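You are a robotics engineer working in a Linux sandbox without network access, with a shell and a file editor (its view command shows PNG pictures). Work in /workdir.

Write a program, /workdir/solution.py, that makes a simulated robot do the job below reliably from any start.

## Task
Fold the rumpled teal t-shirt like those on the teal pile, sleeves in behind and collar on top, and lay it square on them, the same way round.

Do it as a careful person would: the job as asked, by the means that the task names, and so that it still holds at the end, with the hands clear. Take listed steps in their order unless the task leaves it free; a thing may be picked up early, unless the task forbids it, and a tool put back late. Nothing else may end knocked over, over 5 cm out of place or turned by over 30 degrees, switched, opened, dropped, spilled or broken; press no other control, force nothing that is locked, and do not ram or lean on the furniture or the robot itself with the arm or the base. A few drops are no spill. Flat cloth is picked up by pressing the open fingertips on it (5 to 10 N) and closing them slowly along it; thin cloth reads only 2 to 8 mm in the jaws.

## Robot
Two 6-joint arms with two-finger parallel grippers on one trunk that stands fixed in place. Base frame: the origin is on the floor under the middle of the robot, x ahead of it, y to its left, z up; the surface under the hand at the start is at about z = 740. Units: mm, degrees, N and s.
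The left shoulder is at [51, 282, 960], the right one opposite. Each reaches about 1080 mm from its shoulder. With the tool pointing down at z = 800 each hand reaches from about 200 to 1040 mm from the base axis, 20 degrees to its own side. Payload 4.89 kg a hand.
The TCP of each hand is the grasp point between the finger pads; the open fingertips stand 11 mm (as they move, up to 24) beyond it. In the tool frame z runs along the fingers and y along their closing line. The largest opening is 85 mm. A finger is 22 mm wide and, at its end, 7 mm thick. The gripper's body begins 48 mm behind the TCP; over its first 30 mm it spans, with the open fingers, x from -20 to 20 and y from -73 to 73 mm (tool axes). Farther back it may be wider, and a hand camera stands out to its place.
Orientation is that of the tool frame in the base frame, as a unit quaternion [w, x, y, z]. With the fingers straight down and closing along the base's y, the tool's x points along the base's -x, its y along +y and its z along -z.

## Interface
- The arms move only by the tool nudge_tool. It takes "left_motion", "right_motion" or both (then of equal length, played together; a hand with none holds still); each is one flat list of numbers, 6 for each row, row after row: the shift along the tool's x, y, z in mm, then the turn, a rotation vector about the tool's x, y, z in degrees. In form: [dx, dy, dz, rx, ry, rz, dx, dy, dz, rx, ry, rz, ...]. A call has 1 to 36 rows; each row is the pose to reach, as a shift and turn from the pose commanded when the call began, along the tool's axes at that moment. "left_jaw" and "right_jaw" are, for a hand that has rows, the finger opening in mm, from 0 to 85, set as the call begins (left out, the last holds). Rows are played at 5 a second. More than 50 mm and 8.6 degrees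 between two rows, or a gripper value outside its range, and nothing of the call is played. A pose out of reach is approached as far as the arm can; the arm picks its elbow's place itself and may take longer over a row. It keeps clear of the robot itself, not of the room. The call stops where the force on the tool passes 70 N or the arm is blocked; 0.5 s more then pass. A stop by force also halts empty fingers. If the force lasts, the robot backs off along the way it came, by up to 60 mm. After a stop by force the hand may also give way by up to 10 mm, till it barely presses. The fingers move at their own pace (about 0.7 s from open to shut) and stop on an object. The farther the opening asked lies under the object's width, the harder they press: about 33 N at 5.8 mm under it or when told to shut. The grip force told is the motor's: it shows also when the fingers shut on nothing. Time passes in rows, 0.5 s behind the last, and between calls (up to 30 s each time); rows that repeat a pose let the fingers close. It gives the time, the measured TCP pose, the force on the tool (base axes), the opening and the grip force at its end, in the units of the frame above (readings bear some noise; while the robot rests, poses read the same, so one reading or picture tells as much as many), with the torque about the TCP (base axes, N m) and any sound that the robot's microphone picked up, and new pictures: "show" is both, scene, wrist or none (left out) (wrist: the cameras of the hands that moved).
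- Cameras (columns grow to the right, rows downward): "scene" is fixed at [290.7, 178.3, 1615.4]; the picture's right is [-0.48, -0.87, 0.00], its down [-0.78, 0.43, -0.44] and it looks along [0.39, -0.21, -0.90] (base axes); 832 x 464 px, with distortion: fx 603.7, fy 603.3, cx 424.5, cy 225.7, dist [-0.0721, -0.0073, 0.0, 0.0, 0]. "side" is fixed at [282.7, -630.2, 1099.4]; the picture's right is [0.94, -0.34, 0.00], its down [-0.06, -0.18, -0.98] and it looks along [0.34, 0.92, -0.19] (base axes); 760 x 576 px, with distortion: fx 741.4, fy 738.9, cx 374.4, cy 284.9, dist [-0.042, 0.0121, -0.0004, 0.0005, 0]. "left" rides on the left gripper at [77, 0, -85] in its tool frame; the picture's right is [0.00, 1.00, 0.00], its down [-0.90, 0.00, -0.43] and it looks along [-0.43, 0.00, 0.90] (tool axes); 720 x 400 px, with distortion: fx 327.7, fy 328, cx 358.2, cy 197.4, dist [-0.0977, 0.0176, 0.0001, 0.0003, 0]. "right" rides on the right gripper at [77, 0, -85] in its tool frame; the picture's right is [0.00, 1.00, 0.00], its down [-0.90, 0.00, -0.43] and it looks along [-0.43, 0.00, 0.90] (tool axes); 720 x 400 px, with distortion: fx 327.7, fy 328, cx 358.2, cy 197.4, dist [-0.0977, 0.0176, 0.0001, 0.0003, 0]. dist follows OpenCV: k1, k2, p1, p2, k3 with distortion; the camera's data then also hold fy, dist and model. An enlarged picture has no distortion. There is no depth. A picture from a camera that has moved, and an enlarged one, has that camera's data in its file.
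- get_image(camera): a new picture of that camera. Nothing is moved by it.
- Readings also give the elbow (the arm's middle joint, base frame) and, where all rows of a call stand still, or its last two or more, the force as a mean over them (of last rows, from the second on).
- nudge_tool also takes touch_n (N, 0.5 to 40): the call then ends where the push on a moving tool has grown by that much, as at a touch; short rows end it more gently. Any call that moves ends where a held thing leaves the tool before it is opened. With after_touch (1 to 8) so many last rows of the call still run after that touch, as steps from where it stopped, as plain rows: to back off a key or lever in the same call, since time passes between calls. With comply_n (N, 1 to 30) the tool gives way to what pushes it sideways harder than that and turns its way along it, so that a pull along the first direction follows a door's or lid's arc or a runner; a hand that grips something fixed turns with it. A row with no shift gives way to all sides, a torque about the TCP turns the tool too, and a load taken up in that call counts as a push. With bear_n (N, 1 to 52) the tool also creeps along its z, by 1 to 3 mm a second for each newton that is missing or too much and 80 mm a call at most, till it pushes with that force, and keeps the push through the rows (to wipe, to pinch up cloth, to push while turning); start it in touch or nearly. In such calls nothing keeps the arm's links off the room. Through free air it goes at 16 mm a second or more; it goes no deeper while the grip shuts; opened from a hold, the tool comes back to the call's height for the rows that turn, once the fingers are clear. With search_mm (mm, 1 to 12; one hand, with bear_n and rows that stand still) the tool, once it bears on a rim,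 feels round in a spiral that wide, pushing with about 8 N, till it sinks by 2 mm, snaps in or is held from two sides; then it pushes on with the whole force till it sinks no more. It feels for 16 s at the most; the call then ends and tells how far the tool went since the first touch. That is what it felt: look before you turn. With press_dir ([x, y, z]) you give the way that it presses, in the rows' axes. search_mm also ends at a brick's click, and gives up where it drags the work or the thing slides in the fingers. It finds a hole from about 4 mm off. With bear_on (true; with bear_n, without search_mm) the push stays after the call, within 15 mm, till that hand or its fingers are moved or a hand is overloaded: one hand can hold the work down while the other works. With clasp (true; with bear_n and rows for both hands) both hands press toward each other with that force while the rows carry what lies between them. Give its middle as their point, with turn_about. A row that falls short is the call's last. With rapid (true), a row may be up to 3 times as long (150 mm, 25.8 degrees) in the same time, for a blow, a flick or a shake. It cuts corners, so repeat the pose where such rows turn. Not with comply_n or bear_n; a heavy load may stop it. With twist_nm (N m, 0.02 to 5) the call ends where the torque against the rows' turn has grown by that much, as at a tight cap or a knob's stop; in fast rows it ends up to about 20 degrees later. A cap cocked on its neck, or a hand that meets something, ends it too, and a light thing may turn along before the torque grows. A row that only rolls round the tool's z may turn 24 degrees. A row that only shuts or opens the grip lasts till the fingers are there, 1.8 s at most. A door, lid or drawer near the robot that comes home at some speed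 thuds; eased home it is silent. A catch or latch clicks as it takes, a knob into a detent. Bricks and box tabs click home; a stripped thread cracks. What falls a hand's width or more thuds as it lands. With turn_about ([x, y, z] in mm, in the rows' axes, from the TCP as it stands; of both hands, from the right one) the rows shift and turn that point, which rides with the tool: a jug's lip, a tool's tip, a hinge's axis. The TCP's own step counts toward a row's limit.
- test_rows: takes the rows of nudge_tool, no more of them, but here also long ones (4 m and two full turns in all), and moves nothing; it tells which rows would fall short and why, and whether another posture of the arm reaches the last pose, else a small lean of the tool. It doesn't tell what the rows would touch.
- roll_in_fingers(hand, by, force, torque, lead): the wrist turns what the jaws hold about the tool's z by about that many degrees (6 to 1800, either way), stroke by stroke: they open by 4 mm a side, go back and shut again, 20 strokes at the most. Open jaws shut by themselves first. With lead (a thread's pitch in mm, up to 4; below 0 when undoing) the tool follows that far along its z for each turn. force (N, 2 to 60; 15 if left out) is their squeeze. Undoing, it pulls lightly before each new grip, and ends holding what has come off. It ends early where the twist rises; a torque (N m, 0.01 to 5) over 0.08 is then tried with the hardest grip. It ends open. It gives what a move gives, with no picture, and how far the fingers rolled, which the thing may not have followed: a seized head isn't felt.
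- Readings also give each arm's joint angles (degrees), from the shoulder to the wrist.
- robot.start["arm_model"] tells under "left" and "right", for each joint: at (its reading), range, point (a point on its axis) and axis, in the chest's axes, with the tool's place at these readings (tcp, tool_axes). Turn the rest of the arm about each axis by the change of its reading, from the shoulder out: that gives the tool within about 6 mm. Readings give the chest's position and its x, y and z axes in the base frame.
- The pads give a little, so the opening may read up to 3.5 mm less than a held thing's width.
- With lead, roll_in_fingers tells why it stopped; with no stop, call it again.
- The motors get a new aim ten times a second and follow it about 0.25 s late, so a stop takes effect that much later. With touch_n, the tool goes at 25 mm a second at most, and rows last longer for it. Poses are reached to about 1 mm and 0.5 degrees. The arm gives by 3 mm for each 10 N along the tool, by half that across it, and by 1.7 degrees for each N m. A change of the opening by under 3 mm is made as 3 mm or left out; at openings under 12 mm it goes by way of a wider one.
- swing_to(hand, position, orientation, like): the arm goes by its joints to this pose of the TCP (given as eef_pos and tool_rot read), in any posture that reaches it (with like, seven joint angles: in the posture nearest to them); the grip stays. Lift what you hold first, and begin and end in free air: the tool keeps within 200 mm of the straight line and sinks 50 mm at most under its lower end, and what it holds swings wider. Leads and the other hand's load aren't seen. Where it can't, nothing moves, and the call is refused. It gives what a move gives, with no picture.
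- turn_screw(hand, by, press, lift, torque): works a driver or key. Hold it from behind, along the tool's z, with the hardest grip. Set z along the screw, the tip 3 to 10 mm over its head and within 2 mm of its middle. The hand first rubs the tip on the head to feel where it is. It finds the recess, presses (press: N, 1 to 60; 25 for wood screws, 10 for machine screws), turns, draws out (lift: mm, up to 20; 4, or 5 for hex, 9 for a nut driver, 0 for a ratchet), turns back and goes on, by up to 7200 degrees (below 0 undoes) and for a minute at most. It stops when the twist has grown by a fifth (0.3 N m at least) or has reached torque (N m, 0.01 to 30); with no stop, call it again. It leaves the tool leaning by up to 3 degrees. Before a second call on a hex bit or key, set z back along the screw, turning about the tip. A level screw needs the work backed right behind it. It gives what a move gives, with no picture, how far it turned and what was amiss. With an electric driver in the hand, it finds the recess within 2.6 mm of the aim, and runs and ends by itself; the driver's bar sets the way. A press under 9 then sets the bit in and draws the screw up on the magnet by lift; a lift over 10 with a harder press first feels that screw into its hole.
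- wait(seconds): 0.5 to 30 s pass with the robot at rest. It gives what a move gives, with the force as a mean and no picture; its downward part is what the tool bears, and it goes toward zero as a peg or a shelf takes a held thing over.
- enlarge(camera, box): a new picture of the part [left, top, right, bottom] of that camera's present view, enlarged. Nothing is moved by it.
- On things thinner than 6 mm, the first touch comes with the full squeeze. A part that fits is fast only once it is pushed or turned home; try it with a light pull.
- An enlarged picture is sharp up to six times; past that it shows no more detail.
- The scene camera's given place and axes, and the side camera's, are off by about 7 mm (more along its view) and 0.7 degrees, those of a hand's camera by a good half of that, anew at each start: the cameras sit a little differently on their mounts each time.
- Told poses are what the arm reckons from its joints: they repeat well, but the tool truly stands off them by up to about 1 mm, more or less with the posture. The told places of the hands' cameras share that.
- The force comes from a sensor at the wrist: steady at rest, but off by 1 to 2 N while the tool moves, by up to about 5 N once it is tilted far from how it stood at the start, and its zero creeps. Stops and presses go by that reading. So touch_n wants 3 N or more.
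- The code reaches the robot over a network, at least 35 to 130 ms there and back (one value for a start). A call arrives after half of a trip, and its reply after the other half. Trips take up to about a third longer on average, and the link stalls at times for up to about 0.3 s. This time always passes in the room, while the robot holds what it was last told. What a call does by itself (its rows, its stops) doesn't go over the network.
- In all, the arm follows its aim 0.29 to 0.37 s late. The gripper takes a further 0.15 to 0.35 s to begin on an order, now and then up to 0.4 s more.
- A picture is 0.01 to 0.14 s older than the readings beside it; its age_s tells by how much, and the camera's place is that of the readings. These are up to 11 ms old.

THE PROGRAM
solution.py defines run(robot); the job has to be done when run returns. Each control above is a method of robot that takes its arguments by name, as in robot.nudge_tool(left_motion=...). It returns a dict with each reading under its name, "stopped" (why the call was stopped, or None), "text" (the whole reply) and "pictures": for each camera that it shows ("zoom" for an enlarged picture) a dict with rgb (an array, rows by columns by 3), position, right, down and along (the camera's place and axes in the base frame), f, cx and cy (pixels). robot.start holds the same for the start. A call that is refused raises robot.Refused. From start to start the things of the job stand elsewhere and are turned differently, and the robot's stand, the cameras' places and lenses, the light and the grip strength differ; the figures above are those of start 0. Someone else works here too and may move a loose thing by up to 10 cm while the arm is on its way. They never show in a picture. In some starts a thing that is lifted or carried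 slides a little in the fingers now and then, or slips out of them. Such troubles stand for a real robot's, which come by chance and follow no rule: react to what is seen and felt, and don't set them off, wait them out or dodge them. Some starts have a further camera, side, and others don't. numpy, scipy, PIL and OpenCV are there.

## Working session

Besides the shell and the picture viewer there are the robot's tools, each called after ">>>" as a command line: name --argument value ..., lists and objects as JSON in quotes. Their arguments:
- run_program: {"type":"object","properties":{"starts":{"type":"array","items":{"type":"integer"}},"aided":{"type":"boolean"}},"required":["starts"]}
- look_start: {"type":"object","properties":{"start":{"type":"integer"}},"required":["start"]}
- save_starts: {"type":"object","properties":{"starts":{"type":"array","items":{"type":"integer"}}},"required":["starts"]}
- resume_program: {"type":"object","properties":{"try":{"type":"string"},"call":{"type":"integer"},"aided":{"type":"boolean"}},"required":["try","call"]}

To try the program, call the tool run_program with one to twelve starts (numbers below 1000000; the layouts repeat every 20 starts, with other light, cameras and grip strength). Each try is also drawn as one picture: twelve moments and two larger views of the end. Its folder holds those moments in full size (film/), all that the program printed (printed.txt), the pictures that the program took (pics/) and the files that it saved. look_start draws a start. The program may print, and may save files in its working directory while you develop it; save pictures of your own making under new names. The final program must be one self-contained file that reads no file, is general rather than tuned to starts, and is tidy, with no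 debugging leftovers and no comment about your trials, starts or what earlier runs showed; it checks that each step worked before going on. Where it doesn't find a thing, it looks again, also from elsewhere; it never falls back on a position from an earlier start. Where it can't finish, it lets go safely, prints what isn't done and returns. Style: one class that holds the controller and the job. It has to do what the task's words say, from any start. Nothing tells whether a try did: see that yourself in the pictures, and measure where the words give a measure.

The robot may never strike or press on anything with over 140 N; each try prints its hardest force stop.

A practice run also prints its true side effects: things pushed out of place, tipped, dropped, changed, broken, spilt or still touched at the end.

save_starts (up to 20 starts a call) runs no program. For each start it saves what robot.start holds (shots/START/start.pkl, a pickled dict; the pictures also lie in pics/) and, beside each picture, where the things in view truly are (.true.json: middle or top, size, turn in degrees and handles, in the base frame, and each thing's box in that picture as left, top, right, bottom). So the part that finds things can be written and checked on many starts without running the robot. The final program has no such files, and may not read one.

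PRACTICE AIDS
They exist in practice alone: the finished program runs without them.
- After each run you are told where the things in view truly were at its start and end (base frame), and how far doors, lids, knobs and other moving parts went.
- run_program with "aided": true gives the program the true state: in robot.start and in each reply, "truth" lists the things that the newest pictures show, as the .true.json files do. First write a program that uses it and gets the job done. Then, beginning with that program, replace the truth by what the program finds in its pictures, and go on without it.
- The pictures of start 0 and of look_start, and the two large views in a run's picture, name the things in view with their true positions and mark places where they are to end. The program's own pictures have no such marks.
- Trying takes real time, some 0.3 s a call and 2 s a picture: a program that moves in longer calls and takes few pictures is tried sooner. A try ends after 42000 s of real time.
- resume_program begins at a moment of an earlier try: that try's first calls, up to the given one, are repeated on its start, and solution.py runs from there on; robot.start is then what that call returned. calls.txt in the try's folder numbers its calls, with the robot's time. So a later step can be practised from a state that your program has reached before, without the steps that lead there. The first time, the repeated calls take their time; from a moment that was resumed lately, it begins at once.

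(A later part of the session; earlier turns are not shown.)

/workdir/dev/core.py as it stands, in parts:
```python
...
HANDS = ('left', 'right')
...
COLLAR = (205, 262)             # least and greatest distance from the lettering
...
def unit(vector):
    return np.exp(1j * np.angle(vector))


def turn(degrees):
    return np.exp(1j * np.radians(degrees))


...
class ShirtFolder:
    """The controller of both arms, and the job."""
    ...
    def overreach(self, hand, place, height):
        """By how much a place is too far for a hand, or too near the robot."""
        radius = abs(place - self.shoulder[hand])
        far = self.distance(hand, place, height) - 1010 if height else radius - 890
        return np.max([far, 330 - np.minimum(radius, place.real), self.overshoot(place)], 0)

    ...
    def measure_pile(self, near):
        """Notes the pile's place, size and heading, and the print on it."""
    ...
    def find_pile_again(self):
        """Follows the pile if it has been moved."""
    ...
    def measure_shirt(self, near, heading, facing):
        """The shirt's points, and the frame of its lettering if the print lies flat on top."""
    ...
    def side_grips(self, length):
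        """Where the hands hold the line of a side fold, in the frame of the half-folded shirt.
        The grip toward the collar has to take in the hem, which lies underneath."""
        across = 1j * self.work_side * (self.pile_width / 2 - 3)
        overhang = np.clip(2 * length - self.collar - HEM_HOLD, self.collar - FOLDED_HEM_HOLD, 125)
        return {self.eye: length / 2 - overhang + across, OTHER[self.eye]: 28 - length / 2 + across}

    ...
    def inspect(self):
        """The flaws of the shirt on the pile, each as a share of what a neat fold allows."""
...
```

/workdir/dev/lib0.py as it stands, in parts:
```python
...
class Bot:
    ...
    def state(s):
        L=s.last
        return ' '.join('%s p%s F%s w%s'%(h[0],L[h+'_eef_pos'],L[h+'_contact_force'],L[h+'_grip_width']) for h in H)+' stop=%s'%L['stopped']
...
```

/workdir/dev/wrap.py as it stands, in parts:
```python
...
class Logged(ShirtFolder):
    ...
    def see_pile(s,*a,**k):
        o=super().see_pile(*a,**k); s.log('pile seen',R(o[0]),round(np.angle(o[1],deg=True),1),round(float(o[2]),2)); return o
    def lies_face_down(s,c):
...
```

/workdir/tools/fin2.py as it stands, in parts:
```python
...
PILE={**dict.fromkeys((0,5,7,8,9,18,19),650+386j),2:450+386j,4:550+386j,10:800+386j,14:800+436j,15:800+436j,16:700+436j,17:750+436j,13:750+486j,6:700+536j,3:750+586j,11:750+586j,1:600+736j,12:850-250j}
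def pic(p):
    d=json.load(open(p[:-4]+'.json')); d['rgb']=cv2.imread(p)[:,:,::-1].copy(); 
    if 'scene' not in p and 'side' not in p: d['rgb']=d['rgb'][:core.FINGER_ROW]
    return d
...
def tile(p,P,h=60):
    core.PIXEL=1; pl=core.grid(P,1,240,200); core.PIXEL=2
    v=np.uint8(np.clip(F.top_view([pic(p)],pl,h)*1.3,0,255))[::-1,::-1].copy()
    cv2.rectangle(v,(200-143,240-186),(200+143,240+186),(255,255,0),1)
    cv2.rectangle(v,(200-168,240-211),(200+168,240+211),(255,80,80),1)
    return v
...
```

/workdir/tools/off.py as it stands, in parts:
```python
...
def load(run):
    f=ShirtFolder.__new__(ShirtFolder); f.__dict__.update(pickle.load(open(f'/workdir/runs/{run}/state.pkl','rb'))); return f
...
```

```bash
cd /workdir; python3 tools/finals.py '013*' '012*' | cut -c1-200; for s in 121 123 126 141 143 146 161 163 166 173 177 170; do d=$(ls -d runs/*_start$s); echo $s $(grep -a -E 'half fold at|short |OFFSET|STORY (w|slide)' $d/log.txt | sed 's/^\[[^]]*\] *//' | cut -c1-70 | grep -v fell | tr '\n' ';' | cut -c1-420); done
```

```text
120   hang L 103,-120,500 R -138,-170,502 hem 102,-170,107 83,-135,479 sl 5,-163,462 20,-132,19 neck 162,-135,355 mid -11,-140,337 cor 191,-135,427 -160,-80,153 -156,-168,495 191,-135,427
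120 L d 156,-132 155,123 -154,117 -166,-123 neck 159,12 hem 96,-19 77,-109 sl -4,-93 24,-93 top 838.0 length 358
120 L l4 155,-133 147,131 -153,125 -164,-120 neck 159,11 hem 87,-11 77,-109 sl -3,-89 5,-84 top 848.0 length 358
120 L d 153,-135 156,123 -152,113 -164,-123 neck 162,11 hem 95,-24 79,-108 sl -3,-88 17,-105 top 840.0 length 358
121   hang L 123,-125,502 R -127,-189,500 hem -8,-145,95 -77,-208,285 sl 92,-188,315 31,-113,28 neck 177,-142,365 mid -27,-155,323 cor 193,-154,290 179,-98,442 -164,-105,171 -139,-218,414
122   hang L 98,-120,502 R -142,-169,500 hem 99,-151,123 111,-147,429 sl 73,-178,327 28,-107,28 neck 169,-128,369 mid -9,-138,332 cor 196,-122,444 -153,-92,187 -168,-172,494 181,-140,294
122 L d 148,-142 157,133 -166,95 -176,-124 neck 165,3 hem 101,9 106,-56 sl 54,50 27,-71 top 845.0 length 362
122 L drop 146,-142 143,126 -152,86 -175,-124 neck 161,5 hem 124,-7 114,-55 sl 62,51 63,-77 top 836.0 length 362
122 L d 145,-141 166,122 -157,98 -175,-123 neck 169,4 hem 104,-19 115,-50 sl 55,53 31,-88 top 839.0 length 362
122 O  149,-143 166,122 -156,100 -175,-136 neck 169,4 hem 104,-19 115,-49 sl 55,53 31,-88 top 838.0 length 362
123   hang L 117,-127,500 R -131,-170,499 hem 99,-165,120 155,-146,462 sl 33,-160,439 25,-161,45 neck 172,-135,382 mid 3,-150,342 cor 199,-117,453 -151,-93,174 -126,-190,439 186,-160,306
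123 L d 156,-124 138,127 -163,119 -157,-122 neck 154,-4 hem 75,-3 135,-85 sl 18,-74 10,-74 top 845.0 length 351
124   hang L 73,-126,505 R -147,-166,499 hem 82,-184,98 97,-143,482 sl 4,-144,457 28,-132,21 neck 164,-139,361 mid -14,-142,330 cor 178,-154,287 184,-99,425 -145,-74,150 -145,-182,437
124 L d 152,-150 154,122 -177,99 -165,-128 neck 165,6 hem 81,-43 95,-113 sl 54,40 28,-106 top 836.0 length 377
124 L l15 151,-149 161,116 -148,97 -164,-126 neck 165,6 hem 87,-54 93,-112 sl 53,44 34,-125 top 842.0 length 377
124 L d 148,-145 160,119 -159,102 -163,-127 neck 163,7 hem 67,-45 91,-110 sl 54,46 20,-113 top 844.0 length 377
124 O  155,-146 160,120 -159,103 -168,-140 neck 163,8 hem 67,-45 90,-114 sl 54,47 20,-113 top 844.0 length 377
126   hang L 130,-133,500 R -123,-183,506 hem 110,-189,129 85,-169,456 sl 39,-196,330 16,-144,29 neck 160,-153,374 mid -5,-155,337 cor 175,-131,449 -141,-83,164 -144,-175,499 174,-172,298
126 L d 153,-125 138,123 -150,123 -157,-116 neck 154,-5 hem 105,-1 78,-91 sl 30,40 9,-84 top 840.0 length 337
127   hang L 127,-124,502 R -125,-170,506 hem 124,-168,168 117,-160,386 sl -6,-152,460 -10,-132,33 neck 155,-139,363 mid -13,-143,347 cor 177,-123,439 -146,-95,215 -145,-183,450 118,-189,168
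127 L d 145,-131 157,115 -149,117 -168,-118 neck 155,5 hem 122,60 109,-15 sl -17,-96 -21,-62 top 836.0 length 343
127 L l15 143,-130 140,137 -162,97 -165,-116 neck 152,6 hem 130,73 108,-13 sl -15,-93 18,-76 top 834.0 length 343
127 L d 144,-130 149,127 -166,106 -165,-116 neck 154,5 hem 135,54 108,-12 sl -14,-92 10,-80 top 831.0 length 343
128   hang L 80,-120,502 R -145,-172,503 hem 76,-164,97 51,-146,465 sl 41,-155,328 34,-110,21 neck 171,-126,361 mid -17,-137,329 cor 193,-100,433 -159,-58,166 -167,-172,498 189,-143,288
128 L d 159,-116 163,123 -165,108 -178,-121 neck 168,5 hem 66,-40 46,-94 sl 32,41 32,-99 top 844.0 length 374
128 L drop 163,-105 156,135 -158,105 -176,-122 neck 165,6 hem 85,-44 48,-92 sl 37,49 68,-87 top 831.0 length 374
128 L d 153,-120 172,113 -176,111 -175,-120 neck 170,5 hem 56,-44 50,-89 sl 35,47 33,-94 top 841.0 length 374
133   hang L 77,-121,501 R -142,-168,502 hem 87,-174,98 108,-143,454 sl 57,-157,381 61,-139,24 neck 175,-113,359 mid 1,-140,331 cor 196,-140,302 185,-75,427 -144,-75,138 -142,-177,443
133 L d 160,-111 159,132 -155,106 -159,-124 neck 170,15 hem 69,-36 93,-76 sl 76,37 57,-87 top 846.0 length 375
133 L l15 160,-113 169,112 -167,95 -158,-121 neck 171,13 hem 72,-54 95,-78 sl 79,40 55,-116 top 835.0 length 375
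133 L d 160,-110 165,114 -169,106 -158,-121 neck 170,16 hem 55,-43 96,-75 sl 76,40 42,-108 top 846.0 length 375
133 O  160,-110 166,116 -170,107 -162,-131 neck 171,17 hem 55,-43 95,-74 sl 76,41 42,-108 top 845.0 length 375
137   hang L 117,-126,501 R -131,-172,500 hem -57,-205,51 -25,-167,267 sl 86,-163,322 23,-147,27 neck 167,-150,368 mid -33,-147,313 cor 187,-123,441 -165,-83,191 -185,-173,159 179,-171,292
137 L d 156,-126 115,138 -167,102 -161,-119 neck 147,9 hem -62,-130 -32,83 sl 70,53 29,-78 top 863.0 length 345
137 L drop 155,-128 152,117 -170,98 -161,-121 neck 160,3 hem -59,-135 -40,85 sl 74,54 54,-97 top 858.0 length 345
137 L d 155,-125 126,125 -174,109 -159,-120 neck 151,9 hem -64,-102 -41,72 sl 72,54 15,-90 top 861.0 length 345
137 O  149,-144 126,129 -174,111 -155,-128 neck 152,11 hem -64,-101 -41,73 sl 72,54 14,-89 top 862.0 length 345
140   hang L 103,-130,503 R -139,-170,504 hem 57,-161,91 104,-150,468 sl 29,-153,423 36,-132,33 neck 182,-135,379 mid -14,-142,336 cor 207,-126,454 207,-126,454 -191,-99,150 -164,-170,498
140 O  165,-124 160,133 -184,102 -171,-128 neck 174,-2 hem 48,-27 95,-90 sl 62,57 19,-71 top 837.0 length 361
141   hang L 118,-128,499 R -109,-172,499 hem 109,-186,105 77,-161,470 sl 32,-160,445 75,-122,20 neck 203,-151,359 mid 18,-144,328 cor 225,-121,429 -131,-73,138 -118,-190,455 207,-188,292
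141 O  170,-124 173,139 -120,142 -150,-121 neck 181,8 hem 84,1 52,-96 sl 2,-77 45,-55 top 847.0 length 341
143   hang L 108,-128,501 R -129,-169,501 hem -80,-168,41 -103,-207,246 sl 77,-172,318 25,-99,21 neck 168,-141,356 mid -46,-143,306 cor 181,-110,435 -200,-89,178 -220,-144,151 173,-176,286
143 O  139,-125 147,144 -203,136 -159,-130 neck 156,27 hem -94,-56 -81,54 sl 66,59 19,-57 top 846.0 length 339
144   hang L 113,-129,504 R -124,-172,504 hem 107,-197,128 98,-145,465 sl 31,-155,444 37,-152,23 neck 189,-147,359 mid 8,-148,337 cor 201,-121,430 -151,-104,171 -122,-193,434 203,-155,293
144 O  152,-137 180,124 -153,106 -165,-126 neck 174,6 hem 104,7 72,-86 sl 5,-68 20,-67 top 852.0 length 364
145   hang L 103,-125,502 R -137,-173,520 hem 70,-182,106 54,-145,471 sl 46,-171,325 -3,-117,27 neck 154,-144,357 mid -27,-145,334 cor 183,-133,431 -185,-85,170 -148,-194,458 165,-162,287
145 O  140,-137 145,134 -176,139 -170,-127 neck 157,14 hem 66,-9 52,-105 sl 36,41 -12,-66 top 836.0 length 354
146   hang L 74,-132,503 R -146,-175,502 hem 75,-175,139 79,-158,425 sl 90,-188,328 27,-159,22 neck 156,-132,339 mid -10,-155,333 cor 182,-154,274 164,-81,412 -178,-138,224 -155,-207,431
146 O  167,-90 142,135 -179,131 -181,-118 neck 154,31 hem 50,39 71,-57 sl 79,41 0,-62 top 837.0 length 372
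147   hang L 142,-125,502 R -111,-169,504 hem 149,-183,165 125,-157,398 sl 101,-177,322 26,-146,20 neck 192,-148,359 mid 13,-145,336 cor 217,-145,433 217,-145,433 -145,-123,172 -137,-182,420
147 O  175,130 -145,139 -164,-120 159,-129 neck 175,12 hem 138,42 100,-20 sl 77,47 11,-67 top 832.0 length 345
148   hang L 93,-124,501 R -142,-169,518 hem 71,-180,108 70,-157,444 sl 40,-163,327 2,-122,21 neck 167,-136,353 mid -24,-140,334 cor 193,-123,428 -189,-88,161 -170,-160,511 171,-152,288
148 O  153,-118 143,135 -188,109 -167,-131 neck 161,18 hem 61,-13 61,-71 sl 27,44 -13,-70 top 845.0 length 367
150   hang L 68,-127,502 R -149,-171,503 hem 83,-157,133 57,-154,412 sl 82,-163,317 62,-96,22 neck 173,-152,354 mid -5,-143,330 cor 172,-188,289 202,-125,439 -144,-91,152 -176,-171,497
150 O  194,-50 166,144 -190,105 -181,-127 neck 164,11 hem 53,24 47,-39 sl 64,58 52,-66 top 843.0 length 374
154   hang L 90,-129,501 R -125,-169,498 hem 99,-180,130 112,-148,454 sl 113,-193,327 65,-152,36 neck 193,-130,372 mid 20,-147,335 cor 210,-146,297 196,-69,450 -134,-93,174 -140,-170,494
154 O  129,-121 150,142 -180,149 -170,-129 neck 134,5 hem 53,38 70,-76 sl 77,49 18,-37 top 834.0 length 373
156   hang L 83,-125,502 R -146,-168,515 hem 62,-185,130 88,-161,408 sl 80,-167,325 -7,-151,23 neck 159,-133,338 mid -26,-146,335 cor 174,-153,266 183,-106,405 -193,-91,162 -164,-191,456
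156 O  150,-118 164,114 -193,153 -179,-116 neck 153,36 hem 43,31 88,-34 sl 76,52 -25,-57 top 839.0 length 366
121 STORY slide-225;half fold at (596+181j) 87 length 341 pile 350 short 5 collar 225;STORY w6.1/8.0;attempt L[714, 376, 1280] F[0, 1, 0] w4.9 R[462, 320, 1278] F[-1, -2, ;attempt L[714, 389, 1272] F[0, 0, 0] w4.9 R[462, 322, 1277] F[0, -1, -;STORY slide228;
123 STORY slide-150;half fold at (687+20j) 81 length 351 pile 358 short 5 collar 242;STORY w12.0/7.9;attempt L[855, 538, 1080] F[0, 0, -1] w6.8 R[603, 514, 1090] F[-2, 1, ;STORY slide150;
126 STORY slide-70;half fold at (711+21j) 78 length 337 pile 354 short 10 collar 238;STORY w7.6/14.4;attempt L[823, 574, 1082] F[-2, -1, -1] w4.8 R[560, 536, 1101] F[0, -2;STORY slide67;
141 STORY slide-240;half fold at (600+177j) 86 length 341 pile 356 short 5 collar 226;STORY w6.9/6.9;OFFSET (1+0j) -2.0 0.92 [];STORY slide236;
143 STORY slide-155;half fold at (708+66j) 79 length 339 pile 352 short 0 collar 233;STORY w6.5/7.8;OFFSET (-6+34j) 4.5 0.89 ['it sticks out'];STORY slide156;
146 STORY slide-75;half fold at (709+22j) 76 length 372 pile 360 short 5 collar 244;STORY w8.0/7.0;OFFSET (7+17j) 5.5 0.9 [];STORY slide68;
161 half fold at (609+88j) 85 length 343 pile 356 collar 255;STORY slide-250;short 5;STORY w5.2/8.5;STORY w7.2/7.9;OFFSET (-0-32j) -5.5 0.88 [1.4, 0.5, 1.2, 0.4, 0.9];STORY slide250;STORY slide28;STORY slide27;attempt/take_tail/take_second/take_corners L[855, 483, 1222] F[0, 0, 0;attempt/take_tail/take_second/take_corners/pinch L[855, 483, 1221] F[0;attempt/take_tail/take_second/take_corners/pinch L[855, 483, 1221] F[0;a
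163 attempt/release L[596, 391, 1459] F[0, 0, -1] w4.1 R[509, -114, 1501] ;half fold at (705-27j) 77 length 360 pile 354 collar 258;STORY slide-180;short 0;STORY w6.0/10.3;STORY w11.3/10.3;OFFSET (13-24j) -3.5 0.9 [1.2, 0.6, 0.8, 0.5, 0.4];STORY slide173;
166 attempt/release L[524, 266, 1457] F[1, 0, -1] w3.9 R[520, -142, 1500] ;half fold at (688-61j) 76 length 365 pile 357 collar 262;STORY slide-80;short 0;STORY w7.5/8.8;OFFSET (7+7j) 2.0 0.94 [0.7, 0.3, 0.4, 0.5, 1.3];STORY slide81;
173 half fold at (711-59j) 77 length 365 pile 354 collar 259;STORY slide-65;short 0;STORY w8.0/8.4;OFFSET (14-3j) -1.5 0.96 [0.4, 0.6, 0.3, 0.6, 1.1];STORY slide66;half fold at (716-64j) 77 length 364 pile 354 collar 262;STORY slide-70;short 0;STORY w7.6/8.0;OFFSET (7+12j) 0.5 0.92 [0.9, 0.6, 0.1, 0.2, 0.7];STORY slide68;
177 half fold at (710-52j) 75 length 357 pile 360 collar 256;STORY slide-25;short 0;STORY w4.7/9.8;STORY w10.5/9.4;OFFSET (12-41j) -6.5 0.91 [1.0, 0.7, 1.4, 0.4, 0.7];STORY slide25;STORY slide84;STORY slide82;STORY slide82;STORY slide81;STORY slide81;try_to/let_go/release L[728, 502, 1347] F[0, 0, 0] w45.2 R[390, -441, ;STORY slide81;STORY slide81;STORY slide80;try_to/let_go/release L[734, 502, 1297] F[0, 0, 1] w45.2 R[3
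170 half fold at (716-47j) 75 length 344 pile 356 collar 238;short 10;STORY w7.2/5.3;OFFSET (2-2j) -2.0 0.96 [0.5, 0.4, 0.4, 0.3, 1.3];
```

```bash
cd /workdir; for d in runs/014_*; do echo ${d:9} $(grep -a -E 'OFFSET|STORY (w|B$|D$)' $d/log.txt | sed 's/^\[[^]]*\] *//; s/STORY //; s/OFFSET//' | tr '\n' ' ' | cut -c1-260); done
cat > /tmp/v.py <<'EOF'
import sys; sys.path.insert(0,'/workdir/tools')
from fin2 import *
T=[]
for s in (188,190,193,195,198,199):
    d=f'/workdir/runs/015_start{s}'
    a=tile(d+'/pics/020_left.png',PILE[s%20],30); b=tile(sorted(glob.glob(d+'/pics/*_left.png'))[-1],PILE[s%20],62)
    T.append(np.vstack([a,b]))
cv2.imwrite('/workdir/view/a.png',cv2.resize(np.hstack(T)[:,:,::-1],None,fx=0.8,fy=0.8,interpolation=cv2.INTER_AREA))
EOF
python3 /tmp/v.py
```

```text
start160 B w9.7/10.1 (11-7j) -2.5 0.95 [0.5, 0.5, 0.5, 0.3, 0.7] (13-5j) -2.0 0.95 [0.5, 0.6, 0.4, 0.4, 0.8] D w7.9/7.6 (17-5j) -2.5 0.95 [0.6, 0.8, 0.5, 0.4, 0.9]
start161 D w5.2/8.5 w7.2/7.9 (-0-32j) -5.5 0.88 [1.4, 0.5, 1.2, 0.4, 0.9]
start162 B w8.1/7.5 (15-1j) -2.0 0.96 [0.5, 0.7, 0.4, 0.4, 0.8]
start163 D w6.0/10.3 w11.3/10.3 (13-24j) -3.5 0.9 [1.2, 0.6, 0.8, 0.5, 0.4]
start164 B w6.8/8.1 (7+6j) -0.5 0.97 [0.4, 0.5, 0.1, 0.2, 0.8] D w7.3/8.1
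start165 D w7.5/7.5
start166 B w7.5/8.8 (7+7j) 2.0 0.94 [0.7, 0.3, 0.4, 0.5, 1.3]
start167 D w7.6/7.6 (18-3j) -1.0 0.96 [0.5, 0.8, 0.2, 0.5, 0.7] (20-5j) -2.0 0.96 [0.4, 0.9, 0.4, 0.5, 0.7] B w7.3/6.7
start168 B w4.8/7.2 w10.8/7.2 (3-43j) -8.0 0.9 [1.1, 0.5, 1.7, 0.8, 0.9] D w8.8/8.5
start170 D w7.2/5.3 (2-2j) -2.0 0.96 [0.5, 0.4, 0.4, 0.3, 1.3]
start173 B w8.0/8.4 (14-3j) -1.5 0.96 [0.4, 0.6, 0.3, 0.6, 1.1] D w7.6/8.0 (7+12j) 0.5 0.92 [0.9, 0.6, 0.1, 0.2, 0.7]
start177 D w4.7/9.8 w10.5/9.4 (12-41j) -6.5 0.91 [1.0, 0.7, 1.4, 0.4, 0.7]Traceback (most recent call last):
  File "/tmp/v.py", line 6, in <module>
    a=tile(d+'/pics/020_left.png',PILE[s%20],30); b=tile(sorted(glob.glob(d+'/pics/*_left.png'))[-1],PILE[s%20],62)
  File "/workdir/tools/fin2.py", line 12, in tile
    v=np.uint8(np.clip(F.top_view([pic(p)],pl,h)*1.3,0,255))[::-1,::-1].copy()
                                   ~~~^^^
  File "/workdir/tools/fin2.py", line 6, in pic
    d=json.load(open(p[:-4]+'.json')); d['rgb']=cv2.imread(p)[:,:,::-1].copy();
                ~~~~^^^^^^^^^^^^^^^^
FileNotFoundError: [Errno 2] No such file or directory: '/workdir/runs/015_start199/pics/020_left.json'
```

View /workdir/view/a.png

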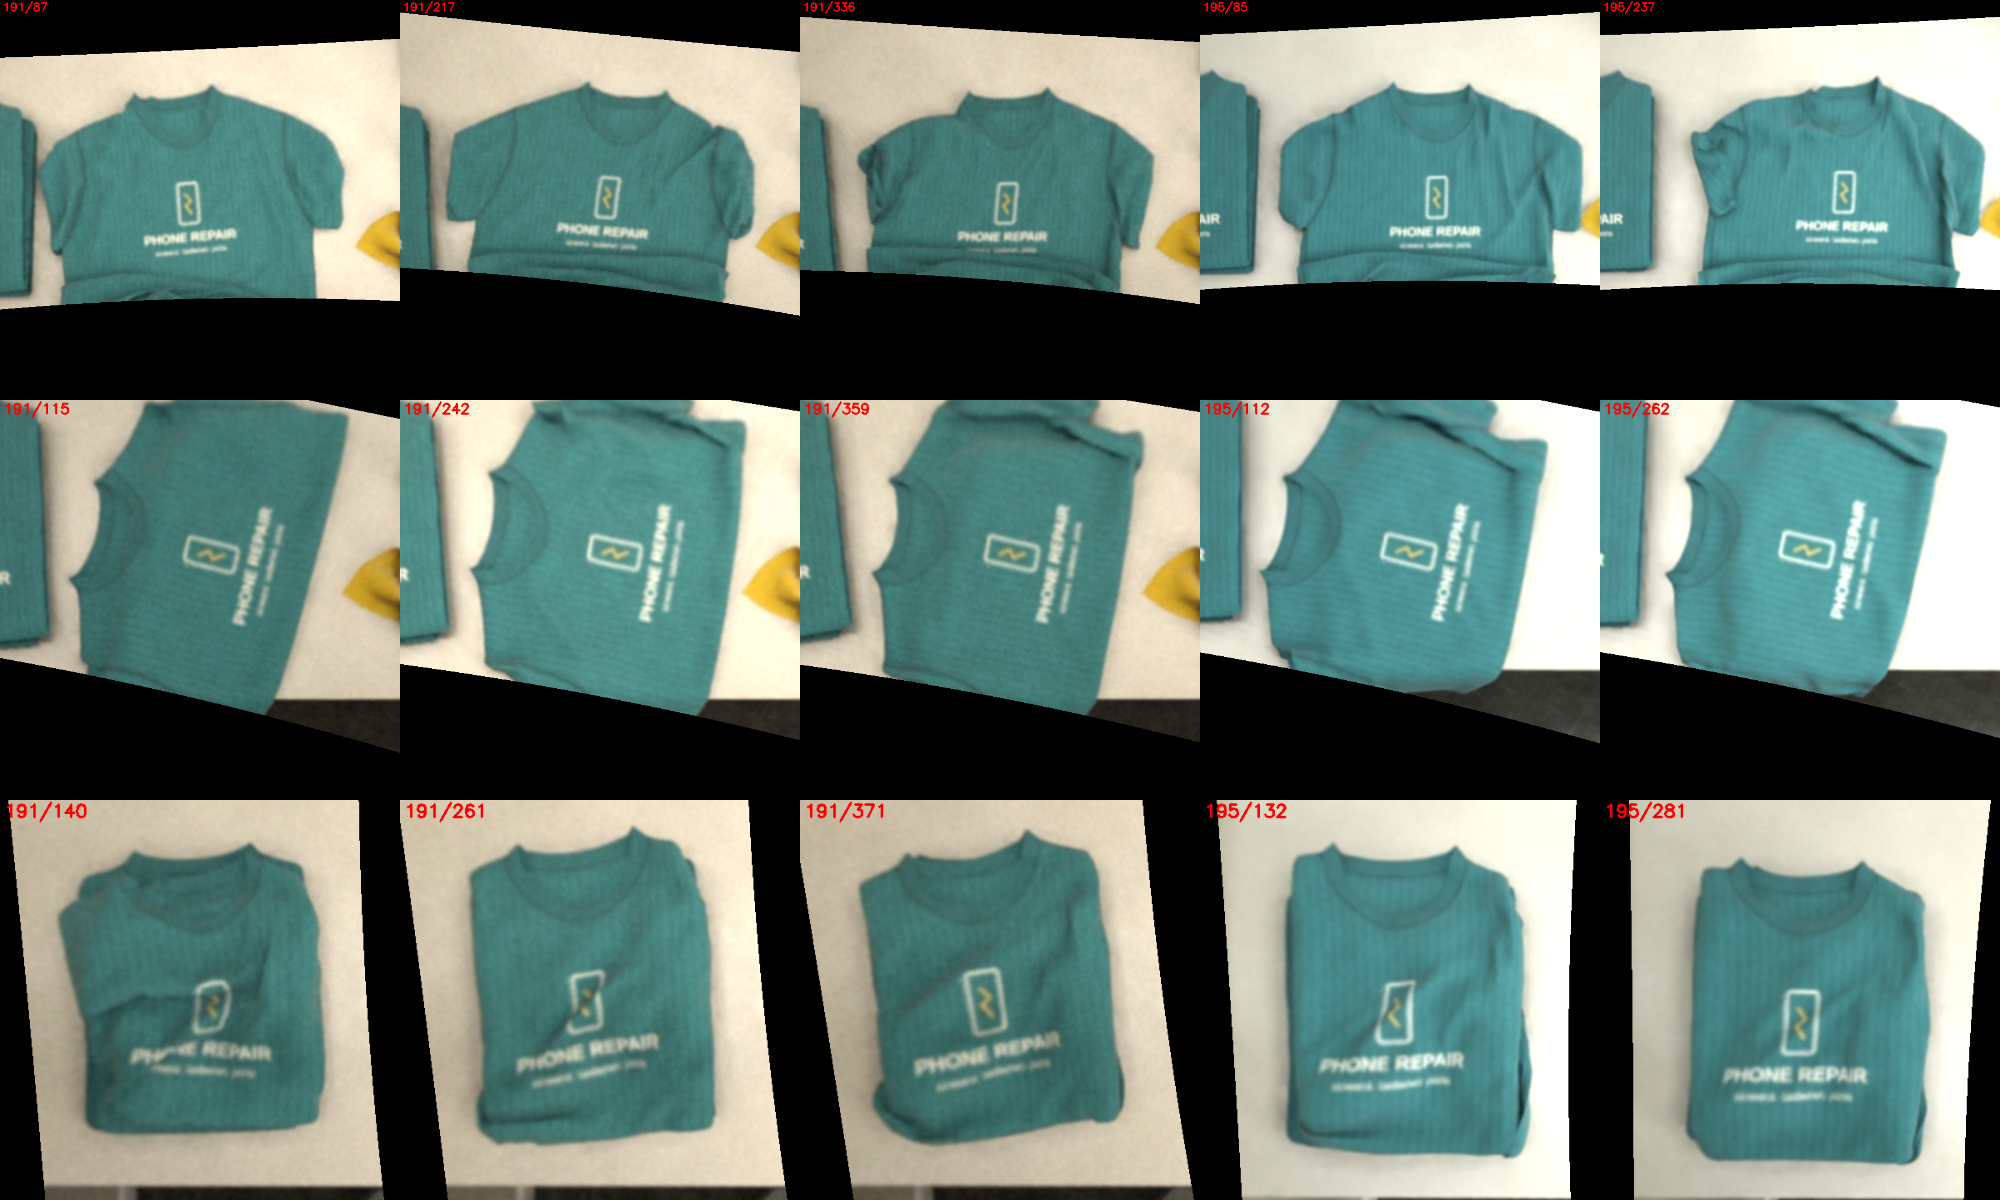

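```bash
cd /workdir; for f in side_way side_grips side_stages fold_onto_pile; do diff <(python3 - <<EOF
import re;s=open('dev/core_b8.py').read();m=re.search(r'    def $f\(.*?\n\n    (def|@)',s,re.S);print(m[0])
EOF
) <(python3 - <<EOF
import re;s=open('dev/core_b9a.py').read();m=re.search(r'    def $f\(.*?\n\n    (def|@)',s,re.S);print(m[0])
EOF
); done
cat > /tmp/v.py <<'EOF'
import sys; sys.path.insert(0,'/workdir/tools')
from fin2 import *
T=[]
for s in (188,190,193,195,198,199):
    d=f'/workdir/runs/015_start{s}'; ps=sorted(glob.glob(d+'/pics/*_left.png'))
    a=tile(ps[6],PILE[s%20],30); b=tile(ps[-1],PILE[s%20],62)
    T.append(np.vstack([a,b]))
cv2.imwrite('/workdir/view/a.png',cv2.resize(np.hstack(T)[:,:,::-1],None,fx=0.8,fy=0.8,interpolation=cv2.INTER_AREA))
EOF
python3 /tmp/v.py
```

```text
7,9c7,9
<         return ((-125 + 22j, 515, 45, -35 + 5j, 45), (-40 + 22j, 455, 35, -15 + 5j, 45),
<                 (half - 58 + 22j, 370, 38, 12, 45), (half - 26 + 22j, 325, 58, 20, 45),
<                 (half - 26 + 22j, 240, 52, 20, 45), (10 + 9j, 135, 18, 30, 40 + 7j), (17 - half, 42, 0, 35, 35 + 10j))
---
>         return ((-125 + 22j, 515, 45, -35 + 5j, 45), (-40 + 22j, 455, 45, -15 + 5j, 45),
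>                 (half - 58 + 22j, 370, 68, 12, 45), (half - 26 + 22j, 325, 50, 20, 45),
>                 (half - 26 + 22j, 240, 35, 20, 45), (10 + 9j, 135, 15, 30, 40 + 7j), (17 - half, 42, 0, 35, 35 + 10j))
5c5
<         overhang = np.clip(2 * length - self.collar - HEM_HOLD, 50, 125)
---
>         overhang = np.clip(2 * length - self.collar - HEM_HOLD, self.collar - FOLDED_HEM_HOLD, 125)
```

View /workdir/view/a.png

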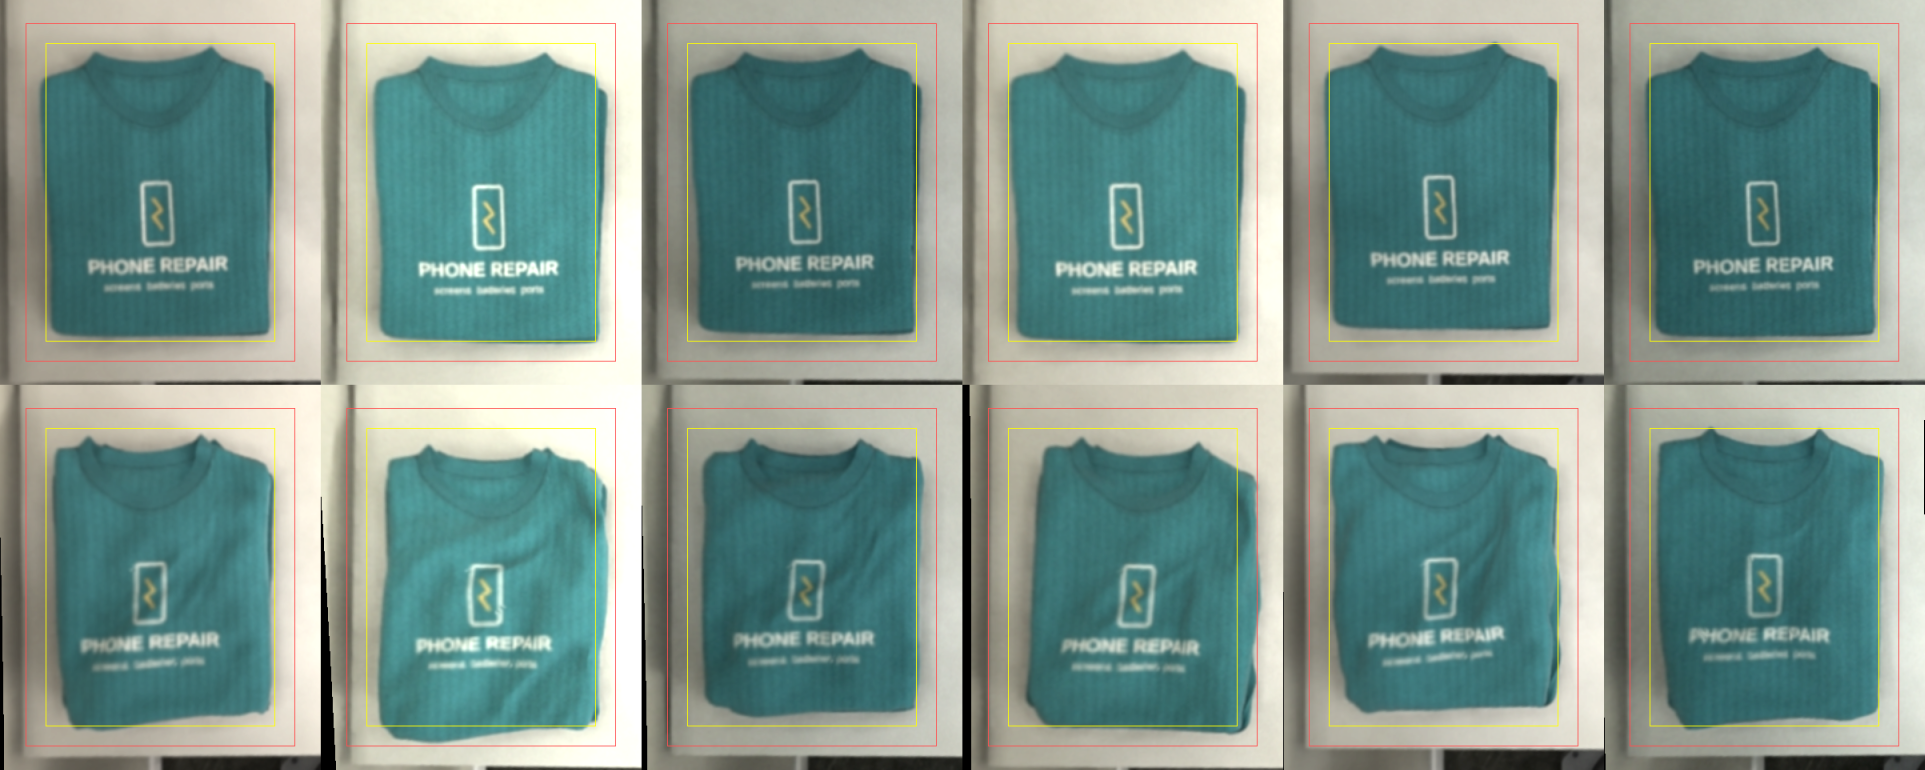

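```bash
cd /workdir; cat > tools/offline.py <<'EOF'
"""Half-fold and inspection figures of unaided tries, from their saved pictures."""
import sys; sys.path.insert(0,'/workdir/tools')
from fin2 import *
from core import *
class O(ShirtFolder):
    def __init__(s): s.table=740; s.pile_top=38; s.pile_heading=None; s.eye_error=0; s.work_side=-1; s.collar=262; s.eye='left'
    def look(s,*a,**k): return [s.p]
    def outward(s,*a): return 1
    def match_print(s,*a,**k): s.m=super().match_print(*a,**k); return s.m
for d in sorted(sum((glob.glob('/workdir/runs/'+a+'*') for a in sys.argv[1:]),[])):
    n=int(re.search(r'start(\d+)',d)[1]); P=PILE[n%20]
    if n%20==12: continue
    ps=sorted(glob.glob(d+'/pics/*_left.png')); o=O(); o.p=pic(ps[5]); o.measure_pile(P); o.p=pic(ps[6]); o.find_pile_again(); out=[f'{n} pile {o.pile_length:.0f}x{o.pile_width:.0f}']
    half=None
    for p in ps[7:]:
        o.p=q=pic(p)
        if q['position'][2]<1340: continue
        a=np.array(q['along']); f=unit(complex(*q['down'][:2])*-1); 
        c=complex(*q['position'][:2])-f*150*-1*-1
        tgt=complex(*q['position'][:2])+complex(a[0],a[1])/-a[2]*620*0.5
        face=np.angle(complex(a[0],a[1]),deg=True)
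        if 60<face<120 and half and abs(tgt-o.pile)<90:
            r=o.inspect(); l,h,sc=o.m; off=(l-o.pile)/o.pile_heading+o.collar-o.pile_length/2
            out.append(f'\n     {p[-12:-9]} {half} pile {o.pile.real:.0f},{o.pile.imag:.0f} {np.angle(o.pile_heading,deg=True):.1f} | off {off.real:.0f},{off.imag:.0f} ang {np.angle(h/o.pile_heading,deg=True):.1f} sc {sc:.2f} '+'/'.join('%.1f'%x for x in r.values())); half=None; continue
        if half and abs(tgt.real-o.pile.real)<120 and tgt.imag>330:
            keep=o.pile; o.pile=complex(o.pile.real,tgt.imag)
            try: o.find_pile_again()
            except RuntimeError: o.pile=keep
            continue
        for ang in (45,75):
            try:
                pts,fr=o.measure_shirt(tgt,turn(ang),1)
            except RuntimeError: continue
            if fr and np.angle(fr[1],deg=True)>28:
                local=(pts-fr[0])/fr[1]
                fold=np.median([local.real[abs(local.imag-x)<3].min(initial=0) for x in range(-120,121,20)])
                tips=[local.real[abs(local.imag-x)<40].max(initial=0) for x in (-70,70)]
                if not half:
                    o.collar=np.clip(tips,*COLLAR).mean(); L=o.collar-fold
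                    g=o.side_grips(L); half=f'half {np.angle(fr[1],deg=True):.0f}deg L{L:.0f} c{o.collar:.0f} over {L/2-g["left"].real:.0f} span {abs(g["left"]-g["right"]):.0f}'
                break
    print(*out)
EOF
python3 tools/offline.py 015
```

```text
188 pile 358x284 
     124 half 75deg L359 c260 over 105 span 226 pile 651,388 1.5 | off 1,12 ang 0.5 sc 0.95 0.6/0.7/0.1/0.4/0.8
189 pile 360x286 
     128 half 77deg L353 c251 over 96 span 229 pile 644,383 1.0 | off 7,6 ang 1.0 sc 0.96 0.5/0.4/0.2/0.5/0.7
190 pile 360x284 
     122 half 76deg L358 c250 over 95 span 235 pile 786,386 0.3 | off 2,-4 ang 0.0 sc 0.96 0.5/0.2/0.0/0.7/0.7
191 pile 360x286 
     140 half 76deg L346 c257 over 102 span 217 pile 758,411 3.0 | off 9,2 ang -2.0 sc 0.76 2.7/0.3/0.4/0.8/1.3 
     261 half 77deg L378 c262 over 118 span 232 pile 760,417 5.5 | off 12,14 ang 5.5 sc 0.86 1.5/0.8/1.2/0.4/1.1 
     371 half 77deg L364 c259 over 104 span 232 pile 759,417 8.0 | off 9,10 ang 3.5 sc 0.91 1.0/0.6/0.8/0.7/1.3
193 pile 356x282 
     137 half 75deg L342 c250 over 95 span 219 pile 744,407 -0.8 | off 0,4 ang 1.0 sc 0.95 0.6/0.2/0.2/-0.0/0.7
194 pile 360x286 
     135 half 75deg L364 c261 over 106 span 230 pile 796,377 0.2 | off 11,2 ang 0.5 sc 0.93 0.8/0.4/0.1/0.2/0.7
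195 pile 364x288 
     132 half 77deg L375 c262 over 111 span 235 pile 792,381 0.2 | off 14,-0 ang 2.0 sc 0.90 1.1/0.5/0.4/0.8/0.7 
     281 half 77deg L364 c260 over 105 span 231 pile 788,379 -2.7 | off 2,-6 ang 2.0 sc 0.95 0.6/0.4/0.4/0.7/0.7
196 pile 360x286 
     123 half 76deg L373 c260 over 110 span 235 pile 694,437 1.5 | off 12,-0 ang -2.0 sc 0.94 0.7/0.4/0.4/0.3/0.6
197 pile 352x278 
     175 half 75deg L355 c256 over 101 span 226 pile 740,403 -0.3 | off 14,14 ang -0.5 sc 0.92 0.9/0.8/0.1/0.5/0.9
198 pile 356x282 
     123 half 76deg L342 c251 over 96 span 218 pile 650,376 1.0 | off -1,16 ang 1.5 sc 0.92 0.9/0.9/0.3/0.3/0.4
199 pile 360x286 
     124 half 75deg L370 c260 over 105 span 237 pile 648,385 1.5 | off 12,6 ang -2.0 sc 0.94 0.7/0.4/0.4/0.4/0.8
```

```bash
cd /workdir; cat > /tmp/l.py <<'EOF'
import sys; sys.path.insert(0,'/workdir/dev')
import pickle,glob,numpy as np
from core import *
for s in (160,164,163,166,170,173,161):
    d=glob.glob(f'/workdir/runs/014_start{s}')[0]
    start,calls=pickle.load(open(d+'/calls.pkl','rb'))
    prev=start
    for n,k,o in calls:
        if n=='nudge_tool' and 'left_motion' in k and 'right_motion' in k and 'left_eef_pos' in prev and prev['left_eef_pos'][2]>1270 and prev['left_eef_pos'][2]<1300 and prev['left_grip_width']<15 and o['left_eef_pos'][2]<840 and abs(prev['left_eef_pos'][0]-prev['right_eef_pos'][0])<270 and prev['right_eef_pos'][1]>100:
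            print(s,'rows',len(k['left_motion'])//6,'dt %.1f'%(o['t']-prev['t']))
            for h in HANDS:
                R0=Rotation.from_quat(np.roll(prev[h+'_tool_rot'],-1)); out=[]
                for r in np.reshape(k[h+'_motion'],(-1,6))[::2]:
                    p=R0.apply(r[:3])+prev[h+'_eef_pos']; z=(R0*Rotation.from_rotvec(r[3:],degrees=True)).apply([0,0,1]); le=np.degrees(np.arccos(-z[2]))*unit(complex(*z[:2]))
                    out.append('%d,%d,%d(%d,%d)'%(*p[:2],p[2]-778,le.real,le.imag))
                print('  ',h[0],*out)
            break
        if 'left_eef_pos' in o: prev=o
EOF
python3 /tmp/l.py
```

```text
160 rows 17 dt 4.3
   l 761,270,493(5,-31) 759,335,459(5,-16) 758,413,407(2,0) 757,485,347(0,16) 757,501,257(0,19) 751,445,185(0,25) 744,375,122(0,30) 740,296,68(0,33) 738,257,42(0,35)
   r 523,224,494(0,44) 519,296,459(0,44) 518,373,407(0,44) 520,434,347(0,44) 520,444,257(0,44) 511,408,185(3,42) 502,356,122(6,39) 497,288,68(8,36) 495,254,42(9,35)
164 rows 17 dt 4.4
   l 666,273,495(5,-31) 662,338,460(5,-17) 659,416,408(2,0) 657,487,347(0,15) 657,503,258(0,19) 652,449,186(0,25) 646,379,122(0,30) 643,301,69(0,33) 641,262,42(0,34)
   r 426,225,495(-1,44) 420,295,460(-1,44) 418,373,408(-1,44) 418,433,347(-1,44) 419,444,258(-1,44) 411,408,186(2,42) 402,357,122(6,39) 398,289,69(8,36) 396,255,42(9,35)
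163 rows 17 dt 4.4
   l 849,310,491(15,-32) 840,382,453(11,-14) 834,463,398(3,3) 829,520,345(-1,16) 828,534,257(-1,19) 826,486,194(-1,24) 824,415,127(-2,30) 825,334,71(-2,33) 825,294,43(-2,34)
   r 649,251,493(0,48) 639,321,453(2,51) 638,387,398(5,57) 632,447,345(16,74) 625,480,257(12,71) 620,444,194(5,49) 615,385,127(6,40) 615,313,71(8,37) 615,277,43(9,35)
166 rows 17 dt 4.7
   l 822,346,492(11,-32) 816,407,459(8,-16) 811,488,406(2,0) 807,556,347(0,16) 806,572,253(-1,19) 803,524,193(-1,24) 800,452,126(-1,30) 799,370,70(-2,33) 799,330,42(-2,34)
   r 590,284,498(-3,45) 578,356,460(0,49) 572,436,406(5,58) 571,493,347(14,75) 571,504,253(11,71) 564,472,193(3,47) 557,421,126(4,39) 555,350,70(6,36) 554,315,42(7,35)
170 rows 17 dt 5.3
   l 921,265,493(27,-35) 917,337,455(24,-17) 915,418,399(18,2) 913,478,346(11,16) 913,494,260(2,20) 909,452,197(0,23) 902,382,129(0,30) 899,303,70(0,33) 897,264,41(0,34)
   r 690,214,493(2,49) 681,286,455(4,51) 682,352,399(8,57) 681,413,346(20,74) 675,449,260(16,70) 669,419,197(9,53) 661,361,129(6,39) 657,292,70(8,36) 655,258,41(9,35)
173 rows 17 dt 4.4
   l 863,312,492(17,-33) 860,376,458(15,-16) 858,456,404(8,1) 856,519,348(0,16) 856,535,256(0,19) 851,487,193(0,24) 845,417,126(0,30) 842,337,71(0,33) 840,297,43(0,34)
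   r 631,262,494(0,46) 622,334,458(3,51) 620,413,404(9,60) 621,465,348(17,74) 621,476,256(14,70) 614,444,193(5,47) 604,394,126(6,39) 600,325,71(8,36) 598,291,43(9,35)
161 rows 17 dt 4.4
   l 697,361,493(4,-31) 697,435,456(4,-15) 699,517,399(1,2) 700,581,340(0,17) 701,591,261(0,19) 694,549,198(0,24) 685,478,129(0,30) 677,398,71(0,33) 674,358,42(0,34)
   r 481,324,495(0,44) 476,395,456(0,44) 482,461,399(2,48) 482,530,340(9,64) 479,557,261(12,70) 471,527,198(5,46) 460,469,129(8,39) 453,398,71(9,36) 449,362,42(10,34)
```

```bash
cd /workdir; for s in 121 123 126 141 143 146 154 161 163 166 173 177; do d=$(ls -d runs/*_start$s); echo $s $(grep -a -E 'pile seen|STORY slide' $d/log.txt | sed 's/^\[[^]]*\] *//; s/pile seen//; s/STORY//' | head -12| tr '\n' ';' | cut -c1-330); done; python3 - <<'EOF'
import pickle,glob,sys
sys.path.insert(0,'/workdir/dev'); import core,numpy as np
for d in sorted(glob.glob('/workdir/runs/01[34]_*')):
    try: st=pickle.load(open(d+'/state.pkl','rb'))
    except Exception as e: print(d,e); continue
    f=core.ShirtFolder.__new__(core.ShirtFolder); f.__dict__.update(st); f.pile=f.pile_home or f.pile
    print(d[-3:],np.round(f.work_middle),[round(float(f.overreach(h,f.work_middle,0))) for h in core.HANDS],np.round(f.pile_print),end=' | ')
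EOF
grep -a -h -m1 -o "'name': 'folded teal t-shirt'[^}]*" shots/0/pics/*scene.true.json; python3 -c "
import json,glob
for t in json.load(open(glob.glob('/workdir/shots/0/pics/*scene*.true.json')[0])): 
    print(t if isinstance(t,dict) and 'teal' in t.get('name','') else '',end='')
"
```

```text
121 (593+725j) 0.7 0.99; (594+734j) 0.7 1.0; slide-225; (595+505j) -1.8 0.91; slide228; (604+731j) -2.3 1.0;
123 (744+579j) 0.2 0.99; (746+583j) 0.2 1.0; slide-150; (745+432j) -1.3 1.0; slide150; (748+578j) -1.8 0.99;
126 (698+535j) 1.5 0.99; (697+536j) 1.5 1.0; slide-70; (699+468j) 1.5 1.0; slide67; (693+534j) 3.0 0.99;
141 (597+728j) 2.0 0.99; (595+736j) 1.5 1.0; slide-240; (602+499j) 2.5 0.99; slide236; (637+736j) 0.0 0.92;
143 (746+581j) 2.0 0.99; (748+585j) 1.5 1.0; slide-155; (752+428j) 1.5 1.0; slide156; (782+598j) 3.0 0.9;
146 (693+533j) 1.5 0.99; (695+535j) 1.5 1.0; slide-75; (699+466j) 1.5 1.0; slide68; (733+530j) 6.5 0.95;
154 (799+432j) 0.7 0.99; (794+436j) 1.2 1.0; slide-50; (795+388j) 1.2 1.0; slide47; (838+427j) 1.7 0.93;
161 (599+727j) -0.2 0.99; (597+734j) 0.3 1.0; slide-250; (596+484j) -1.2 0.95; slide250; (621+705j) -1.7 0.74; slide28; (621+706j) -2.2 0.75; slide27; (621+706j) -2.2 0.75;
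163 (751+589j) 2.0 0.99; (747+587j) 1.5 1.0; slide-180; (758+413j) 4.5 1.0; slide173; (763+570j) 0.5 0.94;
166 (689+528j) 1.5 0.99; (695+530j) 1.5 1.0; slide-80; (702+450j) 3.5 0.99; slide81; (709+519j) 4.5 0.96;
173 (741+481j) 2.0 0.99; (748+485j) 1.5 1.0; slide-65; (750+418j) 1.5 1.0; slide66; (768+484j) 0.5 0.92; (746+483j) 2.0 1.0; slide-70; (751+414j) 1.5 0.99; slide68;
177 (743+426j) 1.7 0.99; (745+433j) 1.2 1.0; slide-25; (744+408j) 0.7 1.0; slide25; (782+349j) -6.3 0.76; slide84; (782+351j) -6.3 0.77; slide82; (782+351j) -6.3 0.77; slide82; (781+353j) -6.8 0.78;
140 (741-89j) [0, 0] (-83-2j) | 141 (687+262j) [0, 36] (-85+0j) | Traceback (most recent call last):
  File "<stdin>", line 7, in <module>
  File "/workdir/dev/core.py", line 381, in overreach
    return np.max([far, 330 - np.minimum(radius, place.real), self.overshoot(place)], 0)
                                                              ~~~~~~~~~~~~~~^^^^^^^
  File "/workdir/dev/core.py", line 385, in overshoot
    return np.maximum(((place - self.pile) / self.pile_heading).real + 40 - WORK_DEPTH, 0)
                        ~~~~~~^~~~~~~~~~~
TypeError: unsupported operand type(s) for -: 'complex' and 'NoneType'
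```

```bash
cd /workdir; python3 - <<'EOF'
import pickle,glob,sys,json
sys.path.insert(0,'/workdir/dev'); import core,numpy as np
for d in sorted(glob.glob('/workdir/runs/01[34]_*')):
    st=pickle.load(open(d+'/state.pkl','rb'))
    if st['pile'] is None: continue
    f=core.ShirtFolder.__new__(core.ShirtFolder); f.__dict__.update(st); f.pile=f.pile_home or f.pile
    print(d[-3:],[round(float(f.overreach(h,f.work_middle,0))) for h in core.HANDS],np.round(f.pile_print),end=' | ')
print()
start,calls=pickle.load(open('/workdir/runs/014_start167/calls.pkl','rb'))
for t in start['truth']:
    if 'teal' in t['name']: print(t)
for n,k,o in calls:
    for t in o.get('truth') or []:
        if t['name']=='teal t-shirt' and t.get('top_z')==820: last=t
print(last)
EOF
```

```text
140 [0, 0] (-83-2j) | 141 [0, 36] (-85+0j) | 143 [0, 60] (-85-1j) | 144 [0, 0] (-86+1j) | 145 [0, 0] (-85+0j) | 146 [0, 0] (-86+0j) | 147 [0, 0] (-87+1j) | 148 [0, 0] (-86+0j) | 150 [85, 7] (-86-1j) | 154 [61, 25] (-87+1j) | 156 [0, 0] (-83+0j) | 160 [0, 0] (-88+1j) | 161 [0, 33] (-85+0j) | 162 [0, 0] (-86+1j) | 163 [0, 58] (-85+1j) | 164 [0, 0] (-85-0j) | 165 [0, 0] (-85+0j) | 166 [0, 0] (-85+3j) | 167 [0, 0] (-85+1j) | 168 [0, 0] (-85+0j) | 170 [88, 2] (-86-1j) | 173 [0, 0] (-85+0j) | 177 [12, 0] (-85+1j) | 
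{'name': 'teal t-shirt', 'centre': [582.0, -16.0, 779.0], 'corners': [[724.0, 8.0, 743.0], [472.0, 101.0, 750.0], [458.0, -87.0, 745.0], [647.0, -126.0, 786.0]], 'top_z': 852.0, 'own_corners': [[453.0, 16.0, 742.0], [534.0, -1.0, 742.0], [575.0, -85.0, 741.0], [491.0, 97.0, 741.0]], 'lies_open': 0.14, 'neck': [703.0, -14.0, 742.0]}
{'name': 'folded teal t-shirt', 'centre': [650.0, 386.0, 769.0], 'size': [286.0, 372.0, 20.0], 'yaw': -89.0, 'tilt': 0, 'foot_top_z': [760.0, 779.0]}
{'name': 'folded teal t-shirt', 'centre': [656.0, 378.0, 749.0], 'size': [286.0, 372.0, 20.0], 'yaw': -91.0, 'tilt': 0, 'foot_top_z': [736.0, 762.0]}
{'name': 'teal t-shirt', 'centre': [636.0, 382.0, 790.0], 'corners': [[805.0, 258.0, 784.0], [820.0, 510.0, 799.0], [473.0, 497.0, 809.0], [473.0, 254.0, 797.0]], 'top_z': 820.0, 'own_corners': [[748.0, 391.0, 785.0], [749.0, 337.0, 787.0], [709.0, 435.0, 789.0], [710.0, 310.0, 780.0]], 'lies_open': 0.28, 'neck': [825.0, 389.0, 781.0]}
```

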